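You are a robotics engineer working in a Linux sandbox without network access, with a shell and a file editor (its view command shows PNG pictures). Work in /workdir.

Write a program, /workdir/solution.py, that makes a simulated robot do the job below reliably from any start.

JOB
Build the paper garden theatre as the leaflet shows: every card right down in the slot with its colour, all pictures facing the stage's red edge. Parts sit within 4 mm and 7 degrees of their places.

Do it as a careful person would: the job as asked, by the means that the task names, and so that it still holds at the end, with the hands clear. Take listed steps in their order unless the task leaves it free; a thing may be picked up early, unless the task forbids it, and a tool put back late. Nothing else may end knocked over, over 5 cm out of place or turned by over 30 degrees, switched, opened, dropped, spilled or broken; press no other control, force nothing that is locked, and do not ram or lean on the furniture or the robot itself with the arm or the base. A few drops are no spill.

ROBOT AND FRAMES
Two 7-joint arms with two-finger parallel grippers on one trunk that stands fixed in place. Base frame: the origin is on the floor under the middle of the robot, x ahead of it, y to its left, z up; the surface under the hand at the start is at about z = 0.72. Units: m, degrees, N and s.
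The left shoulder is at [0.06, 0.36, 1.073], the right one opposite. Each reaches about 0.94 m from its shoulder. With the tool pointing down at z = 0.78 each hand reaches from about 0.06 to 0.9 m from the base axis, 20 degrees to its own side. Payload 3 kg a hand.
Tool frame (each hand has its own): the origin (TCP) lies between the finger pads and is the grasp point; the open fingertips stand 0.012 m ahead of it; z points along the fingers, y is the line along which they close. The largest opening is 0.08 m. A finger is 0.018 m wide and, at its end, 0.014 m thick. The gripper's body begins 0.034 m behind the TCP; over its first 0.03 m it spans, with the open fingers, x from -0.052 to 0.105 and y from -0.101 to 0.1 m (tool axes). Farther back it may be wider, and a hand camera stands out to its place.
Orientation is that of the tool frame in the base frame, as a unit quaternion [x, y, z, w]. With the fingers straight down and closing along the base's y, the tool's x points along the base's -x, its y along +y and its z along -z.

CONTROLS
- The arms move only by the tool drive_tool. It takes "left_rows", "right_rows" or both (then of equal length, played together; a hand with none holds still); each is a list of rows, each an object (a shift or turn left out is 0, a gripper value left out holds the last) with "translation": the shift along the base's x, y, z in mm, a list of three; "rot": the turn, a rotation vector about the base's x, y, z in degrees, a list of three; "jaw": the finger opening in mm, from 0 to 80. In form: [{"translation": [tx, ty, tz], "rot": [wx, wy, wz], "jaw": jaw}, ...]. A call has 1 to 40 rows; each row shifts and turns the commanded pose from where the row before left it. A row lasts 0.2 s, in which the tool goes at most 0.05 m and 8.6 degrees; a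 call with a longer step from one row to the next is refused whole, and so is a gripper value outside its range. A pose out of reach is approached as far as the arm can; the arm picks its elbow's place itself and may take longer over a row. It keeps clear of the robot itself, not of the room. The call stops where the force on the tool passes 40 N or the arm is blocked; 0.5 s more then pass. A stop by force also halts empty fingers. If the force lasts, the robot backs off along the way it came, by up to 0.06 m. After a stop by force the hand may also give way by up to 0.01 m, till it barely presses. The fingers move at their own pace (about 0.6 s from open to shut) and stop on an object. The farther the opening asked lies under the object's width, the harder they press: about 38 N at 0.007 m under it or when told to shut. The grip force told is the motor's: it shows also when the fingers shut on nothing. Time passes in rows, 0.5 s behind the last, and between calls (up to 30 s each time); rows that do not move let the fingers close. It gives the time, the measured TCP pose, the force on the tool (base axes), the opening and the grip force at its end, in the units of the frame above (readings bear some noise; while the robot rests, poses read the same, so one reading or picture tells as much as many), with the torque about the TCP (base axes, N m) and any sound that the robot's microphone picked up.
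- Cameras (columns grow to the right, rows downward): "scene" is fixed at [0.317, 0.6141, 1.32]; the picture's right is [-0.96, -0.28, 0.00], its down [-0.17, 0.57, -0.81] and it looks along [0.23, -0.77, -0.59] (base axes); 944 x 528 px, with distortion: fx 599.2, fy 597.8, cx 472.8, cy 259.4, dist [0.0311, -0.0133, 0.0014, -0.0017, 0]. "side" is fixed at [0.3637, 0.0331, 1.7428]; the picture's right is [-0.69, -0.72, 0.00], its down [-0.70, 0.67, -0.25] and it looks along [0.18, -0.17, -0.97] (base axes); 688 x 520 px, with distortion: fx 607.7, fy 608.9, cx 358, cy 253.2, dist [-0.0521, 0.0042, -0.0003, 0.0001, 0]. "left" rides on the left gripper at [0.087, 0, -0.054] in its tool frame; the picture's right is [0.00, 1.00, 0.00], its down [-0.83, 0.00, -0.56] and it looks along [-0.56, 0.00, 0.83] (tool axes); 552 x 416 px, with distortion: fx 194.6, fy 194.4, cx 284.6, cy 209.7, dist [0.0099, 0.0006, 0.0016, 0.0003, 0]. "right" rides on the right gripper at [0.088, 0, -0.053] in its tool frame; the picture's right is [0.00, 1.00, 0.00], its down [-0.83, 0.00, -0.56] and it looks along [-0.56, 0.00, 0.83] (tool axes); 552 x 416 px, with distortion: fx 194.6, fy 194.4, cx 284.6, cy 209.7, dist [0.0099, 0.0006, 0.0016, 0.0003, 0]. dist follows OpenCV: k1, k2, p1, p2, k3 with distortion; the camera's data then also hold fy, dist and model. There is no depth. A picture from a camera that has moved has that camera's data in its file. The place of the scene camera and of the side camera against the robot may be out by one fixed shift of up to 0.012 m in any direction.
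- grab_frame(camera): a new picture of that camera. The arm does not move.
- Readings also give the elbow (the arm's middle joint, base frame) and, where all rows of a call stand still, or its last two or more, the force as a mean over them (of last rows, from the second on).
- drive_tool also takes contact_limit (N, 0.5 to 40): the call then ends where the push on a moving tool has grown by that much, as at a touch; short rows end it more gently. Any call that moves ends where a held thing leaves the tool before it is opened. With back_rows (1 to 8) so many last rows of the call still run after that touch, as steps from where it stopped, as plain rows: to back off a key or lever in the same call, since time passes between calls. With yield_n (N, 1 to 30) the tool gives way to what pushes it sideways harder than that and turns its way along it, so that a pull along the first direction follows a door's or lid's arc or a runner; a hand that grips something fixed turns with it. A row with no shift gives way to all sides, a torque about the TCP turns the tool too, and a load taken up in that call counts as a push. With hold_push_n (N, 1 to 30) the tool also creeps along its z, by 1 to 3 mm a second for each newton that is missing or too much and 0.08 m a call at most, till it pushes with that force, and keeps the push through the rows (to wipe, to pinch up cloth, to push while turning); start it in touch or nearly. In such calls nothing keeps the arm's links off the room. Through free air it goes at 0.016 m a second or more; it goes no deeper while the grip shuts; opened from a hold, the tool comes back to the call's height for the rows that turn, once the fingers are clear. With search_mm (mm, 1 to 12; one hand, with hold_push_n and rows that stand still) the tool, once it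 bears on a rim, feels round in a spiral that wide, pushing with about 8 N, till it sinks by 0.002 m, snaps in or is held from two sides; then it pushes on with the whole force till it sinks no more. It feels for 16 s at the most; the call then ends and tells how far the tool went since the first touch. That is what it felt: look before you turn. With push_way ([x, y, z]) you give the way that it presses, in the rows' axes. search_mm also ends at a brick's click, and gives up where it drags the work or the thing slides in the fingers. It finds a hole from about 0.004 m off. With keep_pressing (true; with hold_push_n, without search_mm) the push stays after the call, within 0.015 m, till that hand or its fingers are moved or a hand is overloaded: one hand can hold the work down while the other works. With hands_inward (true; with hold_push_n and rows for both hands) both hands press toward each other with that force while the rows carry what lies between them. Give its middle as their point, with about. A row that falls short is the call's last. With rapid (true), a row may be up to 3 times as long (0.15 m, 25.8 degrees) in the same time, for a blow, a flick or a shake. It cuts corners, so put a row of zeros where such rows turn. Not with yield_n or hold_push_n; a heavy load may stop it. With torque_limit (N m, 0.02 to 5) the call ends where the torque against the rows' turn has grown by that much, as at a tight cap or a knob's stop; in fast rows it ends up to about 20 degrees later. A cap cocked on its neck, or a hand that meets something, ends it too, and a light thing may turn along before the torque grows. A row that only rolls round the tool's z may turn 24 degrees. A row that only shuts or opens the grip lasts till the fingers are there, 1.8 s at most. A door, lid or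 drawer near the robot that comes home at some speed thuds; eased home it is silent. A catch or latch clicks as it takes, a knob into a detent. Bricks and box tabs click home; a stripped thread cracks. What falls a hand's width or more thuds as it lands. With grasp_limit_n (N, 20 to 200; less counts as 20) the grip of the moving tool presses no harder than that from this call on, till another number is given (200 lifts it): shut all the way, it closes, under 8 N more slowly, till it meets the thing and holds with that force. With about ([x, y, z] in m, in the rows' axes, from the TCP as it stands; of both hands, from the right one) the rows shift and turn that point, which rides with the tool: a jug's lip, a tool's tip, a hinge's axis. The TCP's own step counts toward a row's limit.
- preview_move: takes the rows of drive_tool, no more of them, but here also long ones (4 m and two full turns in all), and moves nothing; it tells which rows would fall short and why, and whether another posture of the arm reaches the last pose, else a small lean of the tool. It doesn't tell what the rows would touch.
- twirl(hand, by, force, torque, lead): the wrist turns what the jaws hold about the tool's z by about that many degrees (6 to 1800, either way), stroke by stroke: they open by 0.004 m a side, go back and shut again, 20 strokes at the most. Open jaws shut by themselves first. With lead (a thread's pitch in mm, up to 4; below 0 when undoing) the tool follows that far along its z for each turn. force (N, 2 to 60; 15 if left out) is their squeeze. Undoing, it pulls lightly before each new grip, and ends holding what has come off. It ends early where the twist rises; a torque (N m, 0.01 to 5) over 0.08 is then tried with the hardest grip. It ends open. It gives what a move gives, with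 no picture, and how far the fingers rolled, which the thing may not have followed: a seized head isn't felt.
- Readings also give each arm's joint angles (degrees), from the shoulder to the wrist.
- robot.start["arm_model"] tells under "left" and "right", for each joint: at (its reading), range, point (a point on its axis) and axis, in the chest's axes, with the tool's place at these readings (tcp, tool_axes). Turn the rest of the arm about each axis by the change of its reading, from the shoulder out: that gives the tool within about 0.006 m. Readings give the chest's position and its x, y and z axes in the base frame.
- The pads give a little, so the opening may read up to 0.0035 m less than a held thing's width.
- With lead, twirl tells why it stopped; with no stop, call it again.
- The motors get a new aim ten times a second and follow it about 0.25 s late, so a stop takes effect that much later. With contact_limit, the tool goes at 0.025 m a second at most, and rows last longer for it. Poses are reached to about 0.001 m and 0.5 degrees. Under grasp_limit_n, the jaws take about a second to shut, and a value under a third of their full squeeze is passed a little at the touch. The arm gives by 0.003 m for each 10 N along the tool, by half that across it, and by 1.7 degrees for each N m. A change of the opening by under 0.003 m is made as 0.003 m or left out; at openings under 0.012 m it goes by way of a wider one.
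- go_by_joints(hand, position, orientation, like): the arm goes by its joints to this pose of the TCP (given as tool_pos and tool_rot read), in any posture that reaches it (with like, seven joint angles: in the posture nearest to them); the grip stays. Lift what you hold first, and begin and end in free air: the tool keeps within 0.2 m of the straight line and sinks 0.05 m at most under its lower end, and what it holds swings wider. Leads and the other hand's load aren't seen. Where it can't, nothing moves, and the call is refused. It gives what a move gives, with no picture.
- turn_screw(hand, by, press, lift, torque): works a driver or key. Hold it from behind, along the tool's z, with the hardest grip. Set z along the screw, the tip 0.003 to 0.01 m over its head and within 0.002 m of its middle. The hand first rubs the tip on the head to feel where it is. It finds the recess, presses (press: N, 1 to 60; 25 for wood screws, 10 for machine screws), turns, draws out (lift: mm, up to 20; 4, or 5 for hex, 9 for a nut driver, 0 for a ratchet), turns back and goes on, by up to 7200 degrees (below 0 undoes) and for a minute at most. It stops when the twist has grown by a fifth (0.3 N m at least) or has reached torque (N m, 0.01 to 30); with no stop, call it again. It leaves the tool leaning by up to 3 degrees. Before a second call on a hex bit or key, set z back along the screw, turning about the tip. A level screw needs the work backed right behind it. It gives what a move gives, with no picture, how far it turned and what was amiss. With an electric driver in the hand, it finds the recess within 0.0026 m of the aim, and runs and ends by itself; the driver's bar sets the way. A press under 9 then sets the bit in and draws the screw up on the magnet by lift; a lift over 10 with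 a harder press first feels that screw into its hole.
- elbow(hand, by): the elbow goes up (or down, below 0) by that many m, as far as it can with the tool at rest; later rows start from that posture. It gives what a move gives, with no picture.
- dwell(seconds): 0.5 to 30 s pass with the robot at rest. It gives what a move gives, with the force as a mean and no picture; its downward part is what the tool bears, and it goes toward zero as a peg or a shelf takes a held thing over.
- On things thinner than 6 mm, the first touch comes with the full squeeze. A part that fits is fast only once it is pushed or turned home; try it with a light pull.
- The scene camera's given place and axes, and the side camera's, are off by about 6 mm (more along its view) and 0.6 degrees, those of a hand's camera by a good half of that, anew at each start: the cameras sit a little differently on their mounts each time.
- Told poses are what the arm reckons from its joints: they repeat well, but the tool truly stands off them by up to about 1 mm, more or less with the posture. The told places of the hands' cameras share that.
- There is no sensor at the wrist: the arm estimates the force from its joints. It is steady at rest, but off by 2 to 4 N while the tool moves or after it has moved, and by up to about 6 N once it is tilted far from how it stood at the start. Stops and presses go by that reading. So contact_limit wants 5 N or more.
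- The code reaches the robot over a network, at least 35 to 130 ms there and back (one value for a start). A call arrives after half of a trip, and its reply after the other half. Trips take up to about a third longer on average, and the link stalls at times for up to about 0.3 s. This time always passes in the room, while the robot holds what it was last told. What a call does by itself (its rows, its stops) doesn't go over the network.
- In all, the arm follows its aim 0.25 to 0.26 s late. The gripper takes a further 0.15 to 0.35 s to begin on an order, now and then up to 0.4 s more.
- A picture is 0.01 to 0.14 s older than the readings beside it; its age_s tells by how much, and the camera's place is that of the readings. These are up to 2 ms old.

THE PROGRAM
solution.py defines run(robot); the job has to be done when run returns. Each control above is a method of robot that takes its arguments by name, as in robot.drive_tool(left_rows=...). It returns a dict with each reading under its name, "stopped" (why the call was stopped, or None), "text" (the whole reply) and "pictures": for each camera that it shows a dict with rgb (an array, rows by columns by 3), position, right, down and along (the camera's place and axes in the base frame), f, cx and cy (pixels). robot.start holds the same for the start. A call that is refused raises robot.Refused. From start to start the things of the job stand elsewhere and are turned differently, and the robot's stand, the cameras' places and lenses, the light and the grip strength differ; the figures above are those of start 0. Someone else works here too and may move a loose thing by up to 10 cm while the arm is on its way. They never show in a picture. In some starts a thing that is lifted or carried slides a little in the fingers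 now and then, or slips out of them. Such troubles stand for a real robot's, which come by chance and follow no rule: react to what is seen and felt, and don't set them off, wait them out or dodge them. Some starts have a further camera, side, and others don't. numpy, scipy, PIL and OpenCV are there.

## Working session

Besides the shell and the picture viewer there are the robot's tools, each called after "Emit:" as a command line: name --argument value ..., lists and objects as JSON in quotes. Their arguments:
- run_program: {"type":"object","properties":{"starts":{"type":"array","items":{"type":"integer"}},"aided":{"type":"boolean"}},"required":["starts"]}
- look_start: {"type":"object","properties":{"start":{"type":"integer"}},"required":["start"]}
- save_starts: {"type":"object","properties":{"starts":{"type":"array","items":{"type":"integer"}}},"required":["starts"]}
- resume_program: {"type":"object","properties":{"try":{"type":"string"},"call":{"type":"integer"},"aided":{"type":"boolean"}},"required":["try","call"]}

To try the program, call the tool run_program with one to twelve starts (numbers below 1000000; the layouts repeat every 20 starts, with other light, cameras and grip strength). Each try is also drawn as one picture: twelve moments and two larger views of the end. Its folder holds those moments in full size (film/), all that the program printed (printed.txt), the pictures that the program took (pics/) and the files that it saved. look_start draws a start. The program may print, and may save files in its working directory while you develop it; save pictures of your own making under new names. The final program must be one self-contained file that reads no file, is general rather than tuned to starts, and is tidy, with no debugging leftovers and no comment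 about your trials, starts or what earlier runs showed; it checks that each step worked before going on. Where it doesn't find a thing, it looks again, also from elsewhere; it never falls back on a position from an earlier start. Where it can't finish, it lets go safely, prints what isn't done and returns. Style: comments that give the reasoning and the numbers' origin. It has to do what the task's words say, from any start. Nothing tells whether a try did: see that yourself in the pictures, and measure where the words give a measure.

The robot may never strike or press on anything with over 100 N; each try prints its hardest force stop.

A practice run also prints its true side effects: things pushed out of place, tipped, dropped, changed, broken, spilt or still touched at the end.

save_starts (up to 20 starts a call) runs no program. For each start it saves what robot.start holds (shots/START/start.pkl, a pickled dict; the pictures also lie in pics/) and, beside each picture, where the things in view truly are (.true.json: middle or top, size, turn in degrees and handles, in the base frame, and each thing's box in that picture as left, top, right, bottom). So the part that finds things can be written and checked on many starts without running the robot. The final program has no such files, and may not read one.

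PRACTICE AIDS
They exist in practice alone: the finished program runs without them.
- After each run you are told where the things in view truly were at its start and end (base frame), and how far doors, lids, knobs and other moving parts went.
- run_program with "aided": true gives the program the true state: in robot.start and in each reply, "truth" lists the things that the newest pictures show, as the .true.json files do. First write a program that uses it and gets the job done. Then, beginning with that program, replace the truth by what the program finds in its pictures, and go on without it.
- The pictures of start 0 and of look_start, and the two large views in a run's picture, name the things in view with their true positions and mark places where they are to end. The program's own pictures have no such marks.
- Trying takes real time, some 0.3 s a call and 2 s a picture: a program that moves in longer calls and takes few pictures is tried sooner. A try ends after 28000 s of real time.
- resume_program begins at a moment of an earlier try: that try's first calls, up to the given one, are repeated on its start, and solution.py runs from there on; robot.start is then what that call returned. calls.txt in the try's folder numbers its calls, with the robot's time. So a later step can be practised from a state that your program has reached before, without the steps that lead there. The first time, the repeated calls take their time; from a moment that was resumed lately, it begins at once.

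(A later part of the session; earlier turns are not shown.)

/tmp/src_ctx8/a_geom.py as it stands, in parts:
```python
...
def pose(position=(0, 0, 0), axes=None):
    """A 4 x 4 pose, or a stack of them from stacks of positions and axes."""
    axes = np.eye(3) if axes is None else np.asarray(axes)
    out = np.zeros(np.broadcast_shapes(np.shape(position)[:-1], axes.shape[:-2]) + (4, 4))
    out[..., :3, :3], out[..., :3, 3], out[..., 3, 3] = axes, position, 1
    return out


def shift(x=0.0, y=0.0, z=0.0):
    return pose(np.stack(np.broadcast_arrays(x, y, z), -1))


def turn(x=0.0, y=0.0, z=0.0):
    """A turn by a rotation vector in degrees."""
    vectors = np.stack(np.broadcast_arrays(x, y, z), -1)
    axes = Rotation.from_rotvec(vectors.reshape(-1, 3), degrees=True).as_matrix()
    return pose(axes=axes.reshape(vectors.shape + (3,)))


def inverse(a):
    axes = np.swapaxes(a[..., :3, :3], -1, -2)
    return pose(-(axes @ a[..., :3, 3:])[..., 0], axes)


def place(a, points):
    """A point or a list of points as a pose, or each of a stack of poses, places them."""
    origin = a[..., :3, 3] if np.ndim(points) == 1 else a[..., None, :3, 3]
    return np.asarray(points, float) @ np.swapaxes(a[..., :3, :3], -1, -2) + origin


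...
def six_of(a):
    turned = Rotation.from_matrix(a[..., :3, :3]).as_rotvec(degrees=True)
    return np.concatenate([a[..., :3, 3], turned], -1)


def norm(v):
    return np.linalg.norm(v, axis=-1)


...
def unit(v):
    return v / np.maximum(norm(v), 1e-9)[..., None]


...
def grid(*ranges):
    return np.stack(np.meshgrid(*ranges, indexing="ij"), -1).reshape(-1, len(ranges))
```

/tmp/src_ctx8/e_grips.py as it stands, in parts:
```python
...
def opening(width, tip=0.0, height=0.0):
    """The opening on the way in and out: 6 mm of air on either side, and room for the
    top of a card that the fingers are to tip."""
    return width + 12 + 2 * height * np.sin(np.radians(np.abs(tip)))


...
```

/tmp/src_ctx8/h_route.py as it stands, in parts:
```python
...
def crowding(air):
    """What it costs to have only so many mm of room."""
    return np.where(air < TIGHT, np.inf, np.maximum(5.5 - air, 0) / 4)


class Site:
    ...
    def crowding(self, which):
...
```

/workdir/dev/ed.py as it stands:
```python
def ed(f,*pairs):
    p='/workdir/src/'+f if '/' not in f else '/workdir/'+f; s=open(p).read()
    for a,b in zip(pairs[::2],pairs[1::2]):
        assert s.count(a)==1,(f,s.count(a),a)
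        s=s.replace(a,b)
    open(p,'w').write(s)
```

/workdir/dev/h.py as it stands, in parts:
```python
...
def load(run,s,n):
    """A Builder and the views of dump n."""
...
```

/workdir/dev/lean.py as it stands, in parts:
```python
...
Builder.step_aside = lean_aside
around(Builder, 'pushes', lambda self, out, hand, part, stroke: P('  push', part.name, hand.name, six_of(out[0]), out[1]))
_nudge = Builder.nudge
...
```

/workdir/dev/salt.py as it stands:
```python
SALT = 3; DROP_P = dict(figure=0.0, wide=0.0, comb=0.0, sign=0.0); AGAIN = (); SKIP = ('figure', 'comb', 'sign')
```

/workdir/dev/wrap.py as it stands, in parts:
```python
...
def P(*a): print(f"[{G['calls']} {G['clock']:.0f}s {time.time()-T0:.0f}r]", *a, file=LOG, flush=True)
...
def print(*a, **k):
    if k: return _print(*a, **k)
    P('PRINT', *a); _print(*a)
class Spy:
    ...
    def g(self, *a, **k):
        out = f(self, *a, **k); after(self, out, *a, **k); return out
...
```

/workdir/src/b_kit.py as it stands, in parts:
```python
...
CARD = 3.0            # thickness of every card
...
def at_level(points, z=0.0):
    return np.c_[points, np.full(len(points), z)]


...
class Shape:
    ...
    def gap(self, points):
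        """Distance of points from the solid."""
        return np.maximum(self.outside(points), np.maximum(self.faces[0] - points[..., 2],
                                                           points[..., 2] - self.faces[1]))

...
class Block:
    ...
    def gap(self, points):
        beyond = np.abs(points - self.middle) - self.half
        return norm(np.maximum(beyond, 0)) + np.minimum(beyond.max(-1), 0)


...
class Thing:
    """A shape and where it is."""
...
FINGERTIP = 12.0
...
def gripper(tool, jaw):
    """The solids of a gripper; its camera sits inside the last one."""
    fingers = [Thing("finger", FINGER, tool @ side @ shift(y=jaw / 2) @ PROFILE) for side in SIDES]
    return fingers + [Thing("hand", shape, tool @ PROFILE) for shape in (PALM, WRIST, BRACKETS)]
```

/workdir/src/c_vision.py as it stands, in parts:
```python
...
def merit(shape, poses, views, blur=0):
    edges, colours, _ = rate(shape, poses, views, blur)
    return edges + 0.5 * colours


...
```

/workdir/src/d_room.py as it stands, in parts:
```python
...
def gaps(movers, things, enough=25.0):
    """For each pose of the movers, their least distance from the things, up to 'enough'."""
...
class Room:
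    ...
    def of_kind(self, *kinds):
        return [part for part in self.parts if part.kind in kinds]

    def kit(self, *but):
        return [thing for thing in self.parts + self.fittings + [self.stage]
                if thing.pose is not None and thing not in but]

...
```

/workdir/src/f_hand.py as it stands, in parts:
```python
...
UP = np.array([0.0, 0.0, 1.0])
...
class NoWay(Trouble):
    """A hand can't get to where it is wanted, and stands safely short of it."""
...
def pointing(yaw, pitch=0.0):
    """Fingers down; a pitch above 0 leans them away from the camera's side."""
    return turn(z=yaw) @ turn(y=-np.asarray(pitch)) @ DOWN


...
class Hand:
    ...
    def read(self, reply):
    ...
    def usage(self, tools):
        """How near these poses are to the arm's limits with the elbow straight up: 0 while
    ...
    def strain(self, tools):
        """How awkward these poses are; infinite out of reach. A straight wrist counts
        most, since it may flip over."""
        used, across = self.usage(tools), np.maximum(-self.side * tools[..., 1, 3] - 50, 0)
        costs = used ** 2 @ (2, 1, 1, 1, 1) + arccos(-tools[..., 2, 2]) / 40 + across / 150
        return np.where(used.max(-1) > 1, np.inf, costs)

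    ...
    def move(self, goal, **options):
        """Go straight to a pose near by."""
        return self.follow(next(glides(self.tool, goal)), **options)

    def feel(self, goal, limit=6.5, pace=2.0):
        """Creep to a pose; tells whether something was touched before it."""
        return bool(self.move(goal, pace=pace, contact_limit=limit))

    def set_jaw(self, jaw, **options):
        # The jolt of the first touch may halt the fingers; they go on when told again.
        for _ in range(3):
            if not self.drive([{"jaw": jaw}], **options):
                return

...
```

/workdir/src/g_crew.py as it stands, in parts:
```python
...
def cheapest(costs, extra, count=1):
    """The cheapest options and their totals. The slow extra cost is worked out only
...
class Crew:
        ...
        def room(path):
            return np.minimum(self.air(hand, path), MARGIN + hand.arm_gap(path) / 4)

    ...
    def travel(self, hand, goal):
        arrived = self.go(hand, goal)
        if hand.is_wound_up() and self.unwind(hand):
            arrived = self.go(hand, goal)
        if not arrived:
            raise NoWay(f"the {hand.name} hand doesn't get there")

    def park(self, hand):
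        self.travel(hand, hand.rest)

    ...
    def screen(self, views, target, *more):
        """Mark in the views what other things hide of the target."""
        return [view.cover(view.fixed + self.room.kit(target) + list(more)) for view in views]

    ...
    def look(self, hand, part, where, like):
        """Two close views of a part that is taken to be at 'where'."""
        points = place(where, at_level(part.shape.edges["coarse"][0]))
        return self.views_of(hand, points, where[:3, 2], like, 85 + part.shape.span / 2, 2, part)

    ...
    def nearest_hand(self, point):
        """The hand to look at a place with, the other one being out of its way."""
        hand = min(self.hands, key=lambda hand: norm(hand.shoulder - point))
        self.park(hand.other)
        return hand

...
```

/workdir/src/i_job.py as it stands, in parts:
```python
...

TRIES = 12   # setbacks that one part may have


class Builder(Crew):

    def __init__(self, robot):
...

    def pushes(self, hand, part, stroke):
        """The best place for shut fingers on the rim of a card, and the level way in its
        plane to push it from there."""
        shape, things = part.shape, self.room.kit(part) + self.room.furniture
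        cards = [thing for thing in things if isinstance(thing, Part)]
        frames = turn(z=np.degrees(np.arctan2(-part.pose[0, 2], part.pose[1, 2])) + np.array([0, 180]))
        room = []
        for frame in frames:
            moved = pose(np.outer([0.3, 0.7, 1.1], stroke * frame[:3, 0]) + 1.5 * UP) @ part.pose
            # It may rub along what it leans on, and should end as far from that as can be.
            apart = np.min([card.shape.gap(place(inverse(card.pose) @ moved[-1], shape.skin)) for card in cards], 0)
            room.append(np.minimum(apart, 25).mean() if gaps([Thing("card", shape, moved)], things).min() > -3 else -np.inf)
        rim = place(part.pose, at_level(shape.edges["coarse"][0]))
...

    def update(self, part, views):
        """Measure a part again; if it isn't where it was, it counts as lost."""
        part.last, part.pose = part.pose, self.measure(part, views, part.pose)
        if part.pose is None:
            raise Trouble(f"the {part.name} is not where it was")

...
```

Emit:
run_program --starts '[180,181,187,195]' --aided true

```text
start 180: the program ran to its end; ended at 1110 s after 579 calls; force stops 0; side effects: none; picture: runs/027_start180/film.png
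truly, at the start (base frame, m): card rose middle [0.465, -0.26, 0.756], turned -90.0 degrees; card tulip middle [0.465, -0.328, 0.757], turned -90.0 degrees; card daisy middle [0.465, -0.396, 0.757], turned -90.0 degrees; card lupin middle [0.465, -0.464, 0.758], turned -90.0 degrees; card toadstool middle [0.54, -0.26, 0.75], turned -90.0 degrees; card bird middle [0.54, -0.328, 0.753], turned -90.0 degrees; card butterfly middle [0.54, -0.396, 0.756], turned -90.0 degrees; card watering can middle [0.54, -0.464, 0.747], turned -90.0 degrees; card clipped tree middle [0.615, -0.26, 0.758], turned -90.0 degrees; card gate middle [0.615, -0.328, 0.749], turned -90.0 degrees; card backdrop middle [0.692, 0.08, 0.782], turned -90.0 degrees; card arch middle [0.518, 0.08, 0.782], turned -90.0 degrees; card arch middle [0.634, 0.08, 0.782], turned -90.0 degrees; card arch middle [0.46, 0.08, 0.782], turned -90.0 degrees; card arch middle [0.576, 0.08, 0.782], turned -90.0 degrees; card comb middle [0.58, 0.195, 0.742], turned 0.0 degrees
truly, at the end (base frame, m): card rose middle [0.464, -0.26, 0.756], turned -90.0 degrees; card tulip middle [0.464, -0.328, 0.757], turned -90.0 degrees; card daisy middle [0.465, -0.396, 0.757], turned -90.0 degrees; card lupin middle [0.465, -0.464, 0.758], turned -90.0 degrees; card toadstool middle [0.539, -0.26, 0.75], turned -90.0 degrees; card bird middle [0.539, -0.328, 0.753], turned -90.0 degrees; card butterfly middle [0.54, -0.396, 0.756], turned -90.0 degrees; card watering can middle [0.54, -0.464, 0.747], turned -90.0 degrees; card clipped tree middle [0.614, -0.26, 0.758], turned -90.0 degrees; card gate middle [0.614, -0.328, 0.749], turned -90.0 degrees; card backdrop middle [0.669, -0.121, 0.786], turned -90.0 degrees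; card arch middle [0.637, -0.121, 0.787], turned -90.0 degrees; card arch middle [0.611, -0.12, 0.787], turned -90.0 degrees; card arch middle [0.579, -0.121, 0.786], turned -90.0 degrees; card arch middle [0.549, -0.12, 0.786], turned -90.0 degrees; card comb middle [0.578, 0.195, 0.742], turned 0.0 degrees
the backdrop slipped out of the test; looking again
the green arch slipped out of the test; looking again
the yellow arch slipped out of the test; looking again
the yellow arch slipped out of the left hand; looking again
Not done: bird, tree, butterfly, lupin, tulip, daisy, watering can, toadstool, rose, gate, right comb, left comb, sign

start 181: the program ran to its end; ended at 1283 s after 600 calls; force stops 0; side effects: none; picture: runs/027_start181/film.png
truly, at the start (base frame, m): card rose middle [0.615, -0.16, 0.756], turned -90.0 degrees; card tulip middle [0.615, -0.228, 0.757], turned -90.0 degrees; card daisy middle [0.615, -0.296, 0.757], turned -90.0 degrees; card lupin middle [0.615, -0.364, 0.758], turned -90.0 degrees; card toadstool middle [0.69, -0.16, 0.75], turned -90.0 degrees; card bird middle [0.69, -0.228, 0.753], turned -90.0 degrees; card butterfly middle [0.69, -0.296, 0.756], turned -90.0 degrees; card watering can middle [0.69, -0.364, 0.747], turned -90.0 degrees; card clipped tree middle [0.765, -0.16, 0.758], turned -90.0 degrees; card gate middle [0.765, -0.228, 0.749], turned -90.0 degrees; card backdrop middle [0.842, 0.18, 0.782], turned -90.0 degrees; card arch middle [0.668, 0.18, 0.782], turned -90.0 degrees; card arch middle [0.784, 0.18, 0.782], turned -90.0 degrees; card arch middle [0.61, 0.18, 0.782], turned -90.0 degrees; card arch middle [0.726, 0.18, 0.782], turned -90.0 degrees; card comb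 middle [0.73, 0.295, 0.742], turned 0.0 degrees
truly, at the end (base frame, m): card rose middle [0.61, -0.16, 0.756], turned -89.0 degrees; card tulip middle [0.611, -0.228, 0.757], turned -89.0 degrees; card daisy middle [0.612, -0.296, 0.757], turned -89.0 degrees; card lupin middle [0.614, -0.364, 0.758], turned -89.0 degrees; card toadstool middle [0.685, -0.159, 0.75], turned -89.0 degrees; card bird middle [0.686, -0.227, 0.753], turned -89.0 degrees; card butterfly middle [0.687, -0.295, 0.756], turned -89.0 degrees; card watering can middle [0.689, -0.363, 0.747], turned -89.0 degrees; card clipped tree middle [0.76, -0.157, 0.758], turned -89.0 degrees; card gate middle [0.761, -0.225, 0.749], turned -89.0 degrees; card backdrop middle [0.812, -0.017, 0.786], turned -89.0 degrees; card arch middle [0.655, 0.182, 0.783], turned -89.0 degrees; card arch middle [0.752, -0.017, 0.786], turned -89.0 degrees; card arch middle [0.723, -0.019, 0.786], turned -89.0 degrees; card arch middle [0.679, 0.176, 0.779], turned -89.0 degrees; card comb middle [0.718, 0.297, 0.742], turned 1.0 degrees
the backdrop slipped out of the test; looking again
the pink arch slipped out of the test; looking again
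there is no way to get the green arch from where it is into its slot; looking again
there is no way to get the pink arch from where it is into its slot; looking again
there is no way to get the green arch from where it is into its slot; looking again
there is no way to get the green arch from where it is into its slot; looking again
there is no way to get the green arch from where it is into its slot; looking again
the purple arch slipped out of the test; looking again
there is no way to get the pink arch from where it is into its slot; looking again
the sign is not where it was; looking again
Not done: bird, tree, butterfly, lupin, tulip, daisy, watering can, toadstool, rose, gate, green arch, pink arch, right comb, left comb, sign

start 187: the program ran to its end; ended at 1364 s after 647 calls; force stops 0; side effects: none; picture: runs/027_start187/film.png
truly, at the start (base frame, m): card rose middle [0.415, -0.26, 0.756], turned -90.0 degrees; card tulip middle [0.415, -0.328, 0.757], turned -90.0 degrees; card daisy middle [0.415, -0.396, 0.757], turned -90.0 degrees; card lupin middle [0.415, -0.464, 0.758], turned -90.0 degrees; card toadstool middle [0.49, -0.26, 0.75], turned -90.0 degrees; card bird middle [0.49, -0.328, 0.753], turned -90.0 degrees; card butterfly middle [0.49, -0.396, 0.756], turned -90.0 degrees; card watering can middle [0.49, -0.464, 0.747], turned -90.0 degrees; card clipped tree middle [0.565, -0.26, 0.758], turned -90.0 degrees; card gate middle [0.565, -0.328, 0.749], turned -90.0 degrees; card backdrop middle [0.642, 0.08, 0.782], turned -90.0 degrees; card arch middle [0.468, 0.08, 0.782], turned -90.0 degrees; card arch middle [0.584, 0.08, 0.782], turned -90.0 degrees; card arch middle [0.41, 0.08, 0.782], turned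 -90.0 degrees; card arch middle [0.526, 0.08, 0.782], turned -90.0 degrees; card comb middle [0.53, 0.195, 0.742], turned 0.0 degrees
truly, at the end (base frame, m): card rose middle [0.411, -0.262, 0.756], turned -89.0 degrees; card tulip middle [0.412, -0.33, 0.757], turned -89.0 degrees; card daisy middle [0.414, -0.398, 0.757], turned -89.0 degrees; card lupin middle [0.415, -0.466, 0.758], turned -89.0 degrees; card toadstool middle [0.486, -0.26, 0.75], turned -89.0 degrees; card bird middle [0.487, -0.328, 0.753], turned -89.0 degrees; card butterfly middle [0.489, -0.396, 0.756], turned -89.0 degrees; card watering can middle [0.49, -0.464, 0.747], turned -89.0 degrees; card clipped tree middle [0.561, -0.258, 0.758], turned -89.0 degrees; card gate middle [0.562, -0.326, 0.749], turned -89.0 degrees; card backdrop middle [0.613, -0.118, 0.786], turned -89.0 degrees; card arch middle [0.583, -0.118, 0.786], turned -89.0 degrees; card arch middle [0.527, 0.07, 0.782], turned -92.0 degrees; card arch middle [0.523, -0.12, 0.786], turned -89.0 degrees; card arch middle [0.513, 0.081, 0.783], turned -89.0 degrees; card comb middle [0.518, 0.196, 0.742], turned 1.0 degrees
the backdrop slipped out of the test; looking again
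the green arch slipped out of the test; looking again
there is no way to get the purple arch from where it is into its slot; looking again
there is no way to get the green arch from where it is into its slot; looking again
there is no way to get the purple arch from where it is into its slot; looking again
there is no way to get the green arch from where it is into its slot; looking again
the yellow arch slipped out of the test; looking again
the yellow arch slipped out of the left hand; looking again
there is no way to get the pink arch from where it is into its slot; looking again
there is no way to get the yellow arch from where it is into its slot; looking again
there is no way to get the yellow arch from where it is into its slot; looking again
there is no way to get the yellow arch from where it is into its slot; looking again
the sign slipped out of the right hand; looking again
the sign is not where it was; looking again
Not done: bird, tree, butterfly, lupin, tulip, daisy, watering can, toadstool, rose, gate, yellow arch, pink arch, right comb, left comb, sign

start 195: the program ran to its end; ended at 1038 s after 505 calls; force stops 0; side effects: none; picture: runs/027_start195/film.png
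truly, at the start (base frame, m): card rose middle [0.465, -0.36, 0.756], turned -90.0 degrees; card tulip middle [0.465, -0.428, 0.757], turned -90.0 degrees; card daisy middle [0.465, -0.496, 0.757], turned -90.0 degrees; card lupin middle [0.465, -0.564, 0.758], turned -90.0 degrees; card toadstool middle [0.54, -0.36, 0.75], turned -90.0 degrees; card bird middle [0.54, -0.428, 0.753], turned -90.0 degrees; card butterfly middle [0.54, -0.496, 0.756], turned -90.0 degrees; card watering can middle [0.54, -0.564, 0.747], turned -90.0 degrees; card clipped tree middle [0.615, -0.36, 0.758], turned -90.0 degrees; card gate middle [0.615, -0.428, 0.749], turned -90.0 degrees; card backdrop middle [0.692, -0.02, 0.782], turned -90.0 degrees; card arch middle [0.518, -0.02, 0.782], turned -90.0 degrees; card arch middle [0.634, -0.02, 0.782], turned -90.0 degrees; card arch middle [0.46, -0.02, 0.782], turned -90.0 degrees; card arch middle [0.576, -0.02, 0.782], turned -90.0 degrees; card comb middle [0.58, 0.095, 0.742], turned 0.0 degrees
truly, at the end (base frame, m): card rose middle [0.459, -0.361, 0.756], turned -89.0 degrees; card tulip middle [0.461, -0.429, 0.757], turned -89.0 degrees; card daisy middle [0.462, -0.497, 0.757], turned -89.0 degrees; card lupin middle [0.463, -0.565, 0.758], turned -89.0 degrees; card toadstool middle [0.534, -0.359, 0.75], turned -89.0 degrees; card bird middle [0.536, -0.427, 0.753], turned -89.0 degrees; card butterfly middle [0.537, -0.496, 0.756], turned -89.0 degrees; card watering can middle [0.538, -0.564, 0.747], turned -89.0 degrees; card clipped tree middle [0.609, -0.358, 0.758], turned -89.0 degrees; card gate middle [0.611, -0.426, 0.749], turned -89.0 degrees; card backdrop middle [0.661, -0.217, 0.786], turned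 -89.0 degrees; card arch middle [0.468, -0.02, 0.779], turned -89.0 degrees; card arch middle [0.601, -0.219, 0.786], turned -89.0 degrees; card arch middle [0.445, -0.021, 0.783], turned -89.0 degrees; card arch middle [0.541, -0.22, 0.786], turned -89.0 degrees; card comb middle [0.566, 0.096, 0.742], turned 1.0 degrees
the backdrop slipped out of the test; looking again
the green arch slipped out of the test; looking again
there is no way to get the purple arch from where it is into its slot; looking again
there is no way to get the green arch from where it is into its slot; looking again
there is no way to get the green arch from where it is into its slot; looking again
there is no way to get the green arch from where it is into its slot; looking again
the yellow arch slipped out of the test; looking again
the sign is not where it was; looking again
Not done: bird, tree, butterfly, lupin, tulip, daisy, watering can, toadstool, rose, gate, green arch, purple arch, right comb, left comb, sign
```

```bash
cd /workdir; python3 dev/dig.py 27 | cut -c1-400; grep -h "NUDGE\|  push\|LEANT" runs/027_*/log.txt | cut -c1-200
```

```text
== 7_start180
  HOME backdrop None : Rr3 @152<backdrop slipped out of test> t18 Rr3 took s0
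  CLEAR green arch purple arch : Rr3 @247<green arch slipped out of test> @266UNWT t71 Rl35>r3
  HOME green arch None : Rl35>r3 t71 took t57 @365UNWT took s2 t2
  HOME yellow arch None : Rr3 @401<yellow arch slipped out of test> t20 Rl3>r3 took @447STOP:slip @447<slip> Rr3 took s0 t3
  END 538 MB 306 cpu @579<Not done: bird, tree, butterfly, lupin, tulip, daisy, watering can, toadstool, rose, gate, right comb, left comb, sign>
== 7_start181
  CLEAR backdrop pink arch : Rl3 Rl3 @165<backdrop slipped out of test> t81 Rl23k65
  CLEAR pink arch green arch : Rl3 @221<pink arch slipped out of test> t23 Rl3
  CLEAR backdrop yellow arch : @246<there is no way to get green arch> @251<there is no way to get pink arch> Rl22k65
  HOME backdrop None : Rl22k65 t82 Rl22k65 took t22 Rl3 s12 s2
  GIVEUP green arch : @349<there is no way to get green arch> t2 @359<there is no way to get green arch> @370<there is no way to get green arch>
  HOME purple arch None : Rl3 t2 Rl3 @401<purple arch slipped out of test> m59:8 t31 Rl20>r3 took t46 took s0
  CLEAR pink arch sign : @499<there is no way to get pink arch> t23 Rl3
  CLEAR sign sign : Rr3 @569<sign is not where it was> Rr3
  END 607 MB 572 cpu @600<Not done: bird, tree, butterfly, lupin, tulip, daisy, watering can, toadstool, rose, gate, green arch, pink arch, right comb, left comb, sign>
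== 7_start187
  HOME backdrop None : @106UNWT Rr3 Rr3 @153<backdrop slipped out of test> t18 Rr3 took s0
  CLEAR green arch purple arch : Rr3 @249<green arch slipped out of test> t22 Rr3
  CLEAR green arch purple arch : @282<there is no way to get purple arch> @287<there is no way to get green arch> t22 Rr3
  HOME green arch None : @312<there is no way to get purple arch> @317<there is no way to get green arch> t22 t19 Rr3 took s0
  CLEAR yellow arch pink arch : Rr3 @403<yellow arch slipped out of test> @434UNWT t32 Rl19k65>r3 @455<slip> t9 Rr3
  GIVEUP yellow arch : @483<there is no way to get pink arch> @487<there is no way to get yellow arch> t9 @495<there is no way to get yellow arch> @503<there is no way to get yellow arch>
  CLEAR sign sign : Rr3 Rr3 took @564STOP:slip @564<slip> Rr3 Rr3 took s1 @622<sign is not where it was> Rr3
  END 595 MB 573 cpu @647<Not done: bird, tree, butterfly, lupin, tulip, daisy, watering can, toadstool, rose, gate, yellow arch, pink arch, right comb, left comb, sign>
== 7_start195
  HOME backdrop None : Rr3 Rr3 @152<backdrop slipped out of test> t17 Rr3 Rr3 took s0
  CLEAR green arch purple arch : Rr3 Rr3 @240<green arch slipped out of test> @258UNWT t22 Rr3
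  GIVEUP green arch : @278<there is no way to get purple arch> @283<there is no way to get green arch> t22 @292<there is no way to get green arch> @300<there is no way to get green arch>
  HOME yellow arch None : Rr3 @328<yellow arch slipped out of test> t19 Rl3>r3 took took s1
  CLEAR sign sign : Rr3 Rr3 took s1 @447<sign is not where it was> Rr3
  END 557 MB 429 cpu @505<Not done: bird, tree, butterfly, lupin, tulip, daisy, watering can, toadstool, rose, gate, green arch, purple arch, right comb, left comb, sign>
[152 282s 345r] LEANT backdrop
[247 466s 507r] LEANT green arch
[401 785s 873r] LEANT yellow arch
[165 304s 371r] LEANT backdrop
[221 434s 487r] LEANT pink arch
[353 750s 856r] NUDGE FAILED there is no room to push the green arch
[364 777s 882r] NUDGE FAILED there is no room to push the green arch
[375 805s 910r] NUDGE FAILED there is no room to push the green arch
[401 851s 949r] LEANT purple arch
[506 1065s 1160r]   push pink arch left [666.5 254.  808.9  -1.6 180.    0. ] [ 0. -1.  0.]
[520 1086s 1175r] NUDGED pink arch
[153 282s 325r] LEANT backdrop
[249 470s 491r] LEANT green arch
[292 585s 640r]   push green arch left [410.8 150.5 808.6  -1.4 180.    0. ] [ 0. -1.  0.]
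[308 615s 660r] NUDGED green arch
[325 670s 723r]   push green arch left [411.5 139.3 808.2 180.    1.5  -0. ] [ 0. -1.  0.]
[338 693s 743r] NUDGED green arch
[403 807s 850r] LEANT yellow arch
[491 1026s 1068r] NUDGE FAILED there is no room to push the yellow arch
[499 1051s 1095r] NUDGE FAILED there is no room to push the yellow arch
[507 1073s 1122r] NUDGE FAILED there is no room to push the yellow arch
[152 280s 343r] LEANT backdrop
[240 445s 499r] LEANT green arch
[287 566s 649r] NUDGE FAILED there is no room to push the green arch
[296 596s 686r] NUDGE FAILED there is no room to push the green arch
[304 626s 727r] NUDGE FAILED there is no room to push the green arch
[328 678s 772r] LEANT yellow arch
```

```bash
cd /workdir; sed -n '/noroute.*green arch/,/HOME green/p' runs/027_start187/log.txt | cut -c1-210 | grep -v elbow | head -24; cat > dev/t33.py <<'EOF'
exec(open('dev/h.py').read())
import re
for s in (181,187,195):
    seen=set()
    for l in open(f'runs/027_start{s}/log.txt'):
        m=re.search(r'noroute (\d+) (.*)',l)
        if m and m[2] not in seen:
            seen.add(m[2]); B,_,part,D=load(27,s,int(m[1])); S=inverse(B.room.stage.pose)
            print(s,m[1],m[2],[(p.name[:4],(S@p.pose)[:3,3].round(1).tolist(),round(float(np.degrees(np.arcsin((S@p.pose)[0,1]))))) for p in B.room.of_kind('wide') if (S@p.pose)[1,3]>100],
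              [(t.name,float(g.round(1))) for t in B.room.kit(part)+B.room.furniture for g in gaps([Thing('',part.shape,part.pose[None])],[t]) if g<3])
EOF
python3 dev/t33.py
```

```text
[287 567s 625r] noroute 33 green arch
[287 567s 625r] PRINT there is no way to get the green arch from where it is into its slot; looking again
[292 585s 637r]   measure 34 green arch [-1.  -0.1 -0.9  0.3 -0.2  0.1] e0.76 c0.71 v0.80 [1.05, 1.02] err [-0.3 -0.2  0.5] true yaw -89.0 tilt 22 z [0.726, 0.832]
[292 585s 640r]   push green arch left [410.8 150.5 808.6  -1.4 180.    0. ] [ 0. -1.  0.]
[300 605s 652r] STOP left stopped in row 14 (left hand): the force on the tool changed by as much as was asked; the comma None [411.6 156.9 808.1] [0.4, 1.0, -0.5] 0.0
[308 615s 660r]   measure 35 green arch [-0.4 -0.7 -2.   0.8  0.3  0. ] e0.78 c0.68 v0.62 [1.03, 0.99] err [ 0.2 -0.8  0.3] true yaw -89.0 tilt 22 z [0.726, 0.832]
[308 615s 660r] NUDGED green arch
[312 620s 666r]   register 36 True [551.89, -118.82, 743.67, 0.01, -0.03, 1.19] [0.8, -0.2, -0.2, -0.0, 0.0, 0.0] e0.75
[312 620s 674r] route green arch right(0,109) z[ 0. -1.  0.] w3 k0 T0 37 blockers ['purple arch'] 7cpu
[312 620s 674r] CLEAR green arch purple arch
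[312 620s 682r] noroute 38 purple arch
[312 620s 682r] PRINT there is no way to get the purple arch from where it is into its slot; looking again
[317 643s 694r]   register 39 True [552.26, -118.73, 743.38, 0.01, -0.03, 1.2] [0.4, 0.1, -0.3, -0.0, 0.0, 0.0] e0.75
[317 643s 705r] noroute 40 green arch
[317 643s 705r] PRINT there is no way to get the green arch from where it is into its slot; looking again
[325 670s 720r]   measure 41 green arch [-0.8  0.9  1.8 -0.4 -0.3 -0.2] e0.77 c0.71 v0.73 [1.0, 1.07] err [-0.3 -0.4  0. ] true yaw -89.0 tilt 22 z [0.726, 0.832]
[325 670s 723r]   push green arch left [411.5 139.3 808.2 180.    1.5  -0. ] [ 0. -1.  0.]
[329 683s 735r] STOP left stopped in row 24 (left hand): the force on the tool changed by as much as was asked; the comma None [411.9 124.4 808.6] [0.3, 1.0, 0.1] 0.0
[338 693s 743r]   measure 42 green arch [ 0.2  2.2  4.5 -2.8  0.7 -0. ] e0.74 c0.72 v0.88 [1.04, 1.0] err [-0.3  0.3  0.3] true yaw -88.0 tilt 19 z [0.726, 0.834]
[338 693s 743r] NUDGED green arch
[342 699s 750r]   register 43 True [551.34, -118.22, 743.53, 0.02, -0.02, 1.21] [-0.9, 0.5, 0.2, 0.0, 0.0, 0.0] e0.74
[342 699s 751r] route green arch right(46,109) z[ 0. -1.  0.] w3 k0 T0 44 blockers [] 1cpu
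[355 724s 765r]   measure 45 green arch [ 0.3 -0.5 -1.4 -0.3 -0.1  0.1] e0.80 c0.72 v0.99 [1.07, 1.1] err [0.5 0.7 0.6] true yaw -88.0 tilt 19 z [0.726, 0.834]
[358 730s 769r]   measure 46 green arch [-0.   0.1 -0.3  0.2 -0.3 -0. ] e0.78 c0.72 v0.98 [1.06, 1.09, 0.1] err [0.6 0.7 0.7] true yaw -88.0 tilt 19 z [0.726, 0.834]
181 26 green arch [('back', [185.6, 215.4, -18.6], -71), ('gree', [-90.8, 200.1, -16.6], 0), ('yell', [24.3, 199.8, -16.8], 0), ('purp', [-148.9, 199.4, -16.8], 0), ('pink', [-47.6, 200.5, -17.3], -23)] [('pink arch', -1.4), ('holder', -4.5), ('board', 0.5)]
181 28 pink arch [('back', [185.6, 215.4, -18.6], -71), ('gree', [-90.8, 200.1, -16.6], 0), ('yell', [24.3, 199.8, -16.8], 0), ('purp', [-148.9, 199.4, -16.8], 0), ('pink', [-47.6, 200.5, -17.3], -23)] [('green arch', -1.4), ('board', -0.8)]
187 31 purple arch [('gree', [-108.1, 199.3, -17.1], -22), ('yell', [24.5, 199.6, -17.4], 0), ('purp', [-148.6, 199.9, -17.2], 0), ('pink', [-33.1, 199.2, -16.7], 0)] [('green arch', -1.5), ('holder', -4.5), ('board', -0.1)]
187 33 green arch [('gree', [-108.1, 199.3, -17.1], -22), ('yell', [24.5, 199.6, -17.4], 0), ('purp', [-148.6, 199.9, -17.2], 0), ('pink', [-33.1, 199.2, -16.7], 0)] [('purple arch', -1.5), ('board', -0.7)]
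187 62 pink arch [('yell', [-11.7, 188.0, -18.1], -9), ('purp', [-148.6, 199.9, -17.2], 0), ('pink', [-33.1, 199.2, -16.7], 0)] [('yellow arch', -1.5), ('holder', -4.5), ('board', 0.4)]
187 64 yellow arch [('yell', [-11.7, 188.0, -18.1], -9), ('purp', [-148.6, 199.9, -17.2], 0), ('pink', [-33.1, 199.2, -16.7], 0)] [('pink arch', -1.5), ('board', -1.3)]
195 31 purple arch [('gree', [-108.0, 201.1, -17.2], -22), ('yell', [24.7, 198.8, -17.4], 0), ('purp', [-148.7, 200.3, -17.6], 0), ('pink', [-33.0, 199.4, -17.6], 0)] [('green arch', -1.5), ('holder', -4.5), ('board', -0.5)]
195 33 green arch [('gree', [-108.0, 201.1, -17.2], -22), ('yell', [24.7, 198.8, -17.4], 0), ('purp', [-148.7, 200.3, -17.6], 0), ('pink', [-33.0, 199.4, -17.6], 0)] [('purple arch', -1.5), ('board', -0.9)]
```

```bash
cd /workdir; cat > dev/t34.py <<'EOF'
exec(open('dev/h.py').read())
for s,n in ((181,28),(187,64),(195,33)):
    B,_,part,D=load(27,s,n); stroke=20+part.shape.span/10
    for hand in B.hands:
        t=time.time()
        try: tool,way=B.pushes(hand,part,stroke)[-2:]; o=f'at {(inverse(part.pose)@tool)[:3,3]} z{tool[:3,2]} y{tool[:3,1]} way{way} strain {hand.strain(tool):.1f}'
        except Trouble as e: o=str(e)
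        print(s,part.name,hand.name,norm(hand.shoulder-part.pose[:3,3]).round(),o,f'{time.time()-t:.0f}s')
    for w in (1,-1):
        moved=pose(np.outer([0.3,0.7,1.1],stroke*w*part.pose[:3,0]*(1,1,0))+1.5*UP)@part.pose
        print('  ',w*part.pose[:3,0],[(t.name,g.round(1).tolist()) for t in B.room.kit(part)+B.room.furniture for g in [gaps([Thing('',part.shape,moved)],[t])] if g.min()<1])
EOF
python3 dev/t34.py
```

```text
181 pink arch right 908.0 there is no room to push the pink arch 4s
181 pink arch left 750.0 there is no room to push the pink arch 12s
   [ 0.02 -1.    0.  ] [('green arch', [-1.5, -1.4, -1.5]), ('board', [0.7, 0.7, 0.7])]
   [-0.02  1.   -0.  ] [('green arch', [-1.4, -1.4, -1.4]), ('right comb', [25.0, 14.2, -1.2]), ('board', [0.7, 0.7, 0.7])]
187 yellow arch right 729.0 there is no room to push the yellow arch 5s
187 yellow arch left 658.0 there is no room to push the yellow arch 5s
   [-0.04 -1.   -0.  ] [('pink arch', [-1.5, -1.4, -1.4]), ('cleats', [16.9, 3.4, -2.2]), ('stage', [23.1, 8.8, -4.0]), ('board', [0.2, 0.2, 0.2])]
   [0.04 1.   0.  ] [('pink arch', [-1.4, -1.5, -0.7]), ('board', [0.2, 0.2, 0.2])]
195 green arch right 648.0 there is no room to push the green arch 10s
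195 green arch left 669.0 there is no room to push the green arch 9s
   [ 0.01 -1.   -0.  ] [('purple arch', [-1.5, -1.5, -1.5]), ('board', [0.6, 0.7, 0.7])]
   [-0.01  1.    0.  ] [('purple arch', [-1.5, -1.5, -1.5]), ('board', [0.6, 0.6, 0.6])]
```

```bash
cd /workdir; cat > dev/t35.py <<'EOF'
exec(open('dev/h.py').read())
for s,n,hi,sg in ((181,28,1,1),(187,64,1,-1),(195,33,1,1),(195,33,0,-1)):
    B,_,part,D=load(27,s,n); stroke=20+part.shape.span/10; hand=B.hands[hi]; way=sg*unit(part.pose[:3,0]*(1,1,0))
    print(s,part.name,hand.name,way)
    for v in (75,85,95,105):
        p=place(part.pose,(-72*sg,v,0)); best=None
        for aside in (-8,-5,0,5,8):
            tool=pose(p+np.cross(UP,way)*aside)@pointing(0)
            before = shift(z=[0,20,50]) @ pose(-30 * way) @ tool
            along = pose(np.outer([-15, 0, stroke / 2 - 5, stroke - 10], way)) @ tool
            r=sorted((float(gaps(gripper(np.r_[before,along],0),[t]).min().round(1)),t.name) for t in B.room.kit(part)+B.room.furniture)[0]
            if best is None or r>best[0]: best=(r,aside,gaps(gripper(before,0),[part]).min().round(1),hand.strain(tool).round(1),hand.usage(tool))
        print('  ',v,best)
EOF
python3 dev/t35.py
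```

```text
181 pink arch left [ 0.02 -1.    0.  ]
   75 ((-10.9, 'green arch'), -8, np.float64(-1.8), np.float64(0.0), array([0., 0., 0., 0., 0.]))
   85 ((-1.7, 'green arch'), 0, np.float64(3.6), np.float64(0.0), array([0., 0., 0., 0., 0.]))
   95 ((2.6, 'green arch'), 8, np.float64(6.3), np.float64(0.0), array([0., 0., 0., 0., 0.]))
   105 ((-1.1, 'green arch'), 8, np.float64(10.7), np.float64(0.0), array([0., 0., 0., 0., 0.]))
187 yellow arch left [0.04 1.   0.  ]
   75 ((-6.6, 'pink arch'), -8, np.float64(-4.1), np.float64(0.0), array([0., 0., 0., 0., 0.]))
   85 ((-0.7, 'green arch'), -8, np.float64(3.2), np.float64(0.0), array([0., 0., 0., 0., 0.]))
   95 ((-0.6, 'pink arch'), -8, np.float64(6.5), np.float64(0.0), array([0., 0., 0., 0., 0.]))
   105 ((-2.1, 'pink arch'), -8, np.float64(10.5), np.float64(0.0), array([0., 0., 0., 0., 0.]))
195 green arch left [ 0.01 -1.   -0.  ]
   75 ((-8.9, 'purple arch'), -8, np.float64(-1.9), np.float64(0.0), array([0., 0., 0., 0., 0.]))
   85 ((0.3, 'purple arch'), 8, np.float64(5.2), np.float64(0.0), array([0., 0., 0., 0., 0.]))
   95 ((1.8, 'purple arch'), 8, np.float64(6.3), np.float64(0.0), array([0., 0., 0., 0., 0.]))
   105 ((-1.8, 'purple arch'), 8, np.float64(10.7), np.float64(0.0), array([0., 0., 0., 0., 0.]))
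195 green arch right [-0.01  1.    0.  ]
   75 ((-9.6, 'purple arch'), -8, np.float64(-2.2), np.float64(0.0), array([0., 0., 0., 0., 0.]))
   85 ((-0.5, 'purple arch'), -8, np.float64(5.2), np.float64(0.0), array([0., 0., 0., 0., 0.]))
   95 ((1.7, 'purple arch'), -8, np.float64(5.7), np.float64(0.0), array([0., 0., 0., 0., 0.]))
   105 ((-1.9, 'purple arch'), -8, np.float64(10.4), np.float64(0.0), array([0., 0., 0., 0., 0.]))
```

```bash
cd /workdir; cat > /tmp/e6.py <<'EOF'
exec(open('/workdir/dev/ed.py').read())
s=open('/workdir/src/i_job.py').read()
i,j=s.index('    def pushes(self'),s.index('    def update(self, part, views)')
s=s[:i]+'''    def pushes(self, hand, part):
        """A hand's best way, if it has one, to push a card level in its own plane, so far that
        its end sticks out by more than a finger's width."""
        shape, things, stroke = part.shape, self.room.kit(part) + self.room.furniture, 20 + part.shape.span / 10
        frames = turn(z=np.degrees(np.arctan2(-part.pose[0, 2], part.pose[1, 2])) + np.array([0, 180]))
        gains = np.zeros(2)
        for side, frame in enumerate(frames):
            # It may rub along what it leans on, and should end as far from that as can be.
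            moved = pose(np.outer([0.3, 0.7, 1.1], stroke * frame[:3, 0]) + 1.5 * UP) @ part.pose
            apart = np.min([card.shape.gap(place(inverse(card.pose) @ moved[-1], shape.skin))
                            for card in things if isinstance(card, Part)], 0)
            free = gaps([Thing("card", shape, moved)], things).min() > -3
            gains[side] = np.minimum(apart, 25).mean() / 2 if free else -np.inf
        points, _, _, walls = (values[::2] for values in shape.edges["fine"])
        rim, facing = place(part.pose, at_level(points)), walls @ part.pose[:3, :2].T @ frames[:, :3, 0].T
        point, side = np.nonzero(facing < -0.5)
        index, aside, roll, lean, spin = grid(np.arange(len(point)), [0, -4, 4, -7, 7], [0, -20, 20], [0, 30],
                                              np.arange(0, 360, 90)).T
        rim, side = rim[point[index]], side[index]
        # The shut fingers meet the rim with their last 4 mm.
        tools = (pose(rim) @ frames[side] @ shift(y=aside) @ turn(x=roll) @ turn(y=-lean) @ pointing(spin)
                 @ shift(z=4 - FINGERTIP))
        ways = frames[side, :3, 0]
        # Pushed in line with its middle, a card slides and doesn't turn.
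        levers = norm(np.cross(rim - place(part.pose, shape.middle), ways))
        costs = hand.strain(tools) + levers / 20 + np.abs(aside) / 10 - gains[side]

        def cramped(i):
            before = shift(z=[[0], [20], [50]]) @ pose(-RUN_UP * ways[i]) @ tools[i]
            along = pose(np.multiply.outer([-20, 0, stroke / 2 - 5, stroke - 10], ways[i])) @ tools[i]
            air = np.r_[gaps(gripper(before.reshape(-1, 4, 4), 0), things + [part], 5.5),
                        gaps(gripper(along.reshape(-1, 4, 4), 0), things, 5.5)]
            return crowding(air.reshape(-1, len(i)).min(0))

        return [Push(cost, hand, part, tools[i], ways[i], stroke) for i, cost in zip(*cheapest(costs, cramped))]

    def nudge(self, part):
        """Where one card leans on another so closely that no finger gets between them, push
        the loose one aside."""
        hand = self.nearest_hand(part.pose[:3, 3])
        self.update(part, self.look(hand, part, part.pose, hand.tool))
        cards = [card for card in self.room.parts if card.pose is not None
                 and gaps([Thing("card", card.shape, card.pose[None])], [part])[0] < 10]
        pushes = [push for card in cards for hand in self.hands for push in self.pushes(hand, card)]
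        if not pushes:
            raise NoWay(f"there is no room to push the {part.name}")
        _, hand, card, tool, way, stroke = min(pushes, key=lambda push: push.cost)
        path = pose(np.outer(np.arange(-RUN_UP, 1), way)) @ tool
        touch = path[np.argmax(gaps(gripper(path, 0), [card]) < 0.5)]
        self.park(hand.other)
        hand.set_jaw(0)
        self.travel(hand, path[0])
        # More than the joints' friction reads as the hand turns back, less than moves the board.
        hand.feel(pose(stroke * way) @ touch, limit=12.0)
        hand.move(path[0], pace=12.0)
        hand.move(shift(z=50) @ path[0], pace=12.0)
        hand.set_jaw(opening(CARD))
        hopes = pose(np.outer(np.arange(stroke + 5), way)) @ card.pose
        views = self.look(hand, card, hopes[-5], hand.tool)
        card.pose = hopes[merit(card.shape, hopes, self.screen(views, card), 3).argmax()]
        self.wedged.clear()
        self.update(card, views)

'''+s[j:]
open('/workdir/src/i_job.py','w').write(s)
ed('i_job.py','''TRIES = 12   # setbacks that one part may have
''','''TRIES = 12    # setbacks that one part may have
RUN_UP = 40   # a push begins so far before the card: the fingers are 29 mm thick at their root

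Push = namedtuple("Push", "cost hand card tool way stroke")
''')
ed('dev/lean.py',"lambda self, out, hand, part, stroke: P('  push', part.name, hand.name, six_of(out[0]), out[1]))","lambda self, out, hand, part: P('  push', part.name, hand.name, [(round(p.cost, 1), six_of(p.tool), p.way) for p in out]))")
EOF
python3 /tmp/e6.py; cat > dev/t34.py <<'EOF'
exec(open('dev/h.py').read())
for s,n in ((181,28),(187,64),(187,33),(195,33),(195,31)):
    B,_,part,D=load(27,s,n)
    for hand in B.hands:
        t=time.time(); o=''
        for p in B.pushes(hand,part): o=f'cost {p.cost:.1f} at {(inverse(part.pose)@p.tool)[:3,3]} z{p.tool[:3,2]} y{p.tool[:3,1]} way{p.way} strain {hand.strain(p.tool):.1f}'
        print(s,part.name,hand.name,o,f'{time.time()-t:.0f}s')
EOF
python3 dev/t34.py
```

```text
181 pink arch right cost -5.1 at [72.13 88.15 -6.81] z[ 0.  0. -1.] y[-0.02  1.    0.  ] way[-0.02  1.    0.  ] strain 0.6 2s
181 pink arch left cost -6.9 at [-71.87  79.18  -9.14] z[-0.34 -0.01 -0.94] y[-0.02  1.   -0.  ] way[ 0.02 -1.    0.  ] strain 0.5 3s
187 yellow arch right  5s
187 yellow arch left  6s
187 green arch right cost -6.6 at [72.11 77.8  -9.04] z[-0.34 -0.01 -0.94] y[-0.02  1.   -0.  ] way[-0.02  1.    0.  ] strain 0.5 4s
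187 green arch left cost -7.0 at [-71.89  76.38  -9.04] z[-0.34 -0.01 -0.94] y[-0.02  1.   -0.  ] way[ 0.02 -1.    0.  ] strain 0.5 3s
195 green arch right cost -7.0 at [-71.9   76.35  -9.06] z[-0.34 -0.   -0.94] y[-0.01  1.   -0.  ] way[ 0.01 -1.    0.  ] strain 0.5 2s
195 green arch left cost -7.0 at [-71.9   76.35  -9.06] z[-0.34 -0.   -0.94] y[-0.01  1.   -0.  ] way[ 0.01 -1.    0.  ] strain 0.5 3s
195 purple arch right  0s
195 purple arch left  0s
```

```bash
cd /workdir; cat > /tmp/e7.py <<'EOF'
exec(open('/workdir/dev/ed.py').read())
ed('i_job.py','''        shape, things, stroke = part.shape, self.room.kit(part) + self.room.furniture, 20 + part.shape.span / 10
''','''        shape, things = part.shape, self.room.kit(part) + self.room.furniture
''','''        gains = np.zeros(2)
''','''        strokes, gains = np.zeros((2, 2))
''','''            moved = pose(np.outer([0.3, 0.7, 1.1], stroke * frame[:3, 0]) + 1.5 * UP) @ part.pose
            apart = np.min([card.shape.gap(place(inverse(card.pose) @ moved[-1], shape.skin))
                            for card in things if isinstance(card, Part)], 0)
            free = gaps([Thing("card", shape, moved)], things).min() > -3
            gains[side] = np.minimum(apart, 25).mean() / 2 if free else -np.inf
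''','''            moved = pose(np.outer(np.arange(25 + shape.span / 10), frame[:3, 0]) + 1.5 * UP) @ part.pose
            free = np.cumprod(gaps([Thing("card", shape, moved)], things) > -3).sum()
            apart = np.min([card.shape.gap(place(inverse(card.pose) @ moved[free - 1], shape.skin))
                            for card in things if isinstance(card, Part)], 0)
            strokes[side], gains[side] = free - 5, np.minimum(apart, 25).mean() / 2 if free > 20 else -np.inf
''','''        ways = frames[side, :3, 0]
''','''        ways, strokes = frames[side, :3, 0], strokes[side]
''','''            along = pose(np.multiply.outer([-20, 0, stroke / 2 - 5, stroke - 10], ways[i])) @ tools[i]
''','''            along = pose(np.linspace(-20, strokes[i] - 10, 4)[..., None] * ways[i]) @ tools[i]
''','''ways[i], stroke) for i''','''ways[i], strokes[i]) for i''')
EOF
python3 /tmp/e7.py; sed -i "s/o=f'cost/o=f'{p.stroke} cost/" dev/t34.py; python3 dev/t34.py
```

```text
181 pink arch right 39.0 cost -5.1 at [72.13 88.15 -6.81] z[ 0.  0. -1.] y[-0.02  1.    0.  ] way[-0.02  1.    0.  ] strain 0.6 2s
181 pink arch left 39.0 cost -7.0 at [-71.87  79.18  -9.14] z[-0.34 -0.01 -0.94] y[-0.02  1.   -0.  ] way[ 0.02 -1.    0.  ] strain 0.5 3s
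187 yellow arch right 34.0 cost -5.7 at [-71.9   81.31  -7.8 ] z[-0.34  0.02 -0.94] y[-0.04 -1.    0.  ] way[-0.04 -1.    0.  ] strain 1.1 5s
187 yellow arch left 34.0 cost -6.3 at [-71.9   81.31  -7.8 ] z[-0.34  0.02 -0.94] y[ 0.04  1.   -0.  ] way[-0.04 -1.    0.  ] strain 0.5 2s
187 green arch right 39.0 cost -6.6 at [72.11 77.8  -9.04] z[-0.34 -0.01 -0.94] y[-0.02  1.   -0.  ] way[-0.02  1.    0.  ] strain 0.5 4s
187 green arch left 39.0 cost -7.1 at [-71.89  76.38  -9.04] z[-0.34 -0.01 -0.94] y[-0.02  1.   -0.  ] way[ 0.02 -1.    0.  ] strain 0.5 3s
195 green arch right 39.0 cost -7.0 at [-71.9   76.35  -9.06] z[-0.34 -0.   -0.94] y[-0.01  1.   -0.  ] way[ 0.01 -1.    0.  ] strain 0.5 2s
195 green arch left 39.0 cost -7.0 at [-71.9   76.35  -9.06] z[-0.34 -0.   -0.94] y[-0.01  1.   -0.  ] way[ 0.01 -1.    0.  ] strain 0.5 3s
195 purple arch right  0s
195 purple arch left  0s
```

```bash
cd /workdir; cat > /tmp/e8.py <<'EOF'
exec(open('/workdir/dev/ed.py').read())
ed('i_job.py','''                 and gaps([Thing("card", card.shape, card.pose[None])], [part])[0] < 10]''','''                 and (card in self.wedged or gaps([Thing("card", card.shape, card.pose[None])], [part])[0] < 10)]''')
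EOF
python3 /tmp/e8.py; dev/mk.sh dev/wrap.py dev/drop.py dev/lean.py dev/salt.py
```

```text
2428 solution.py
```

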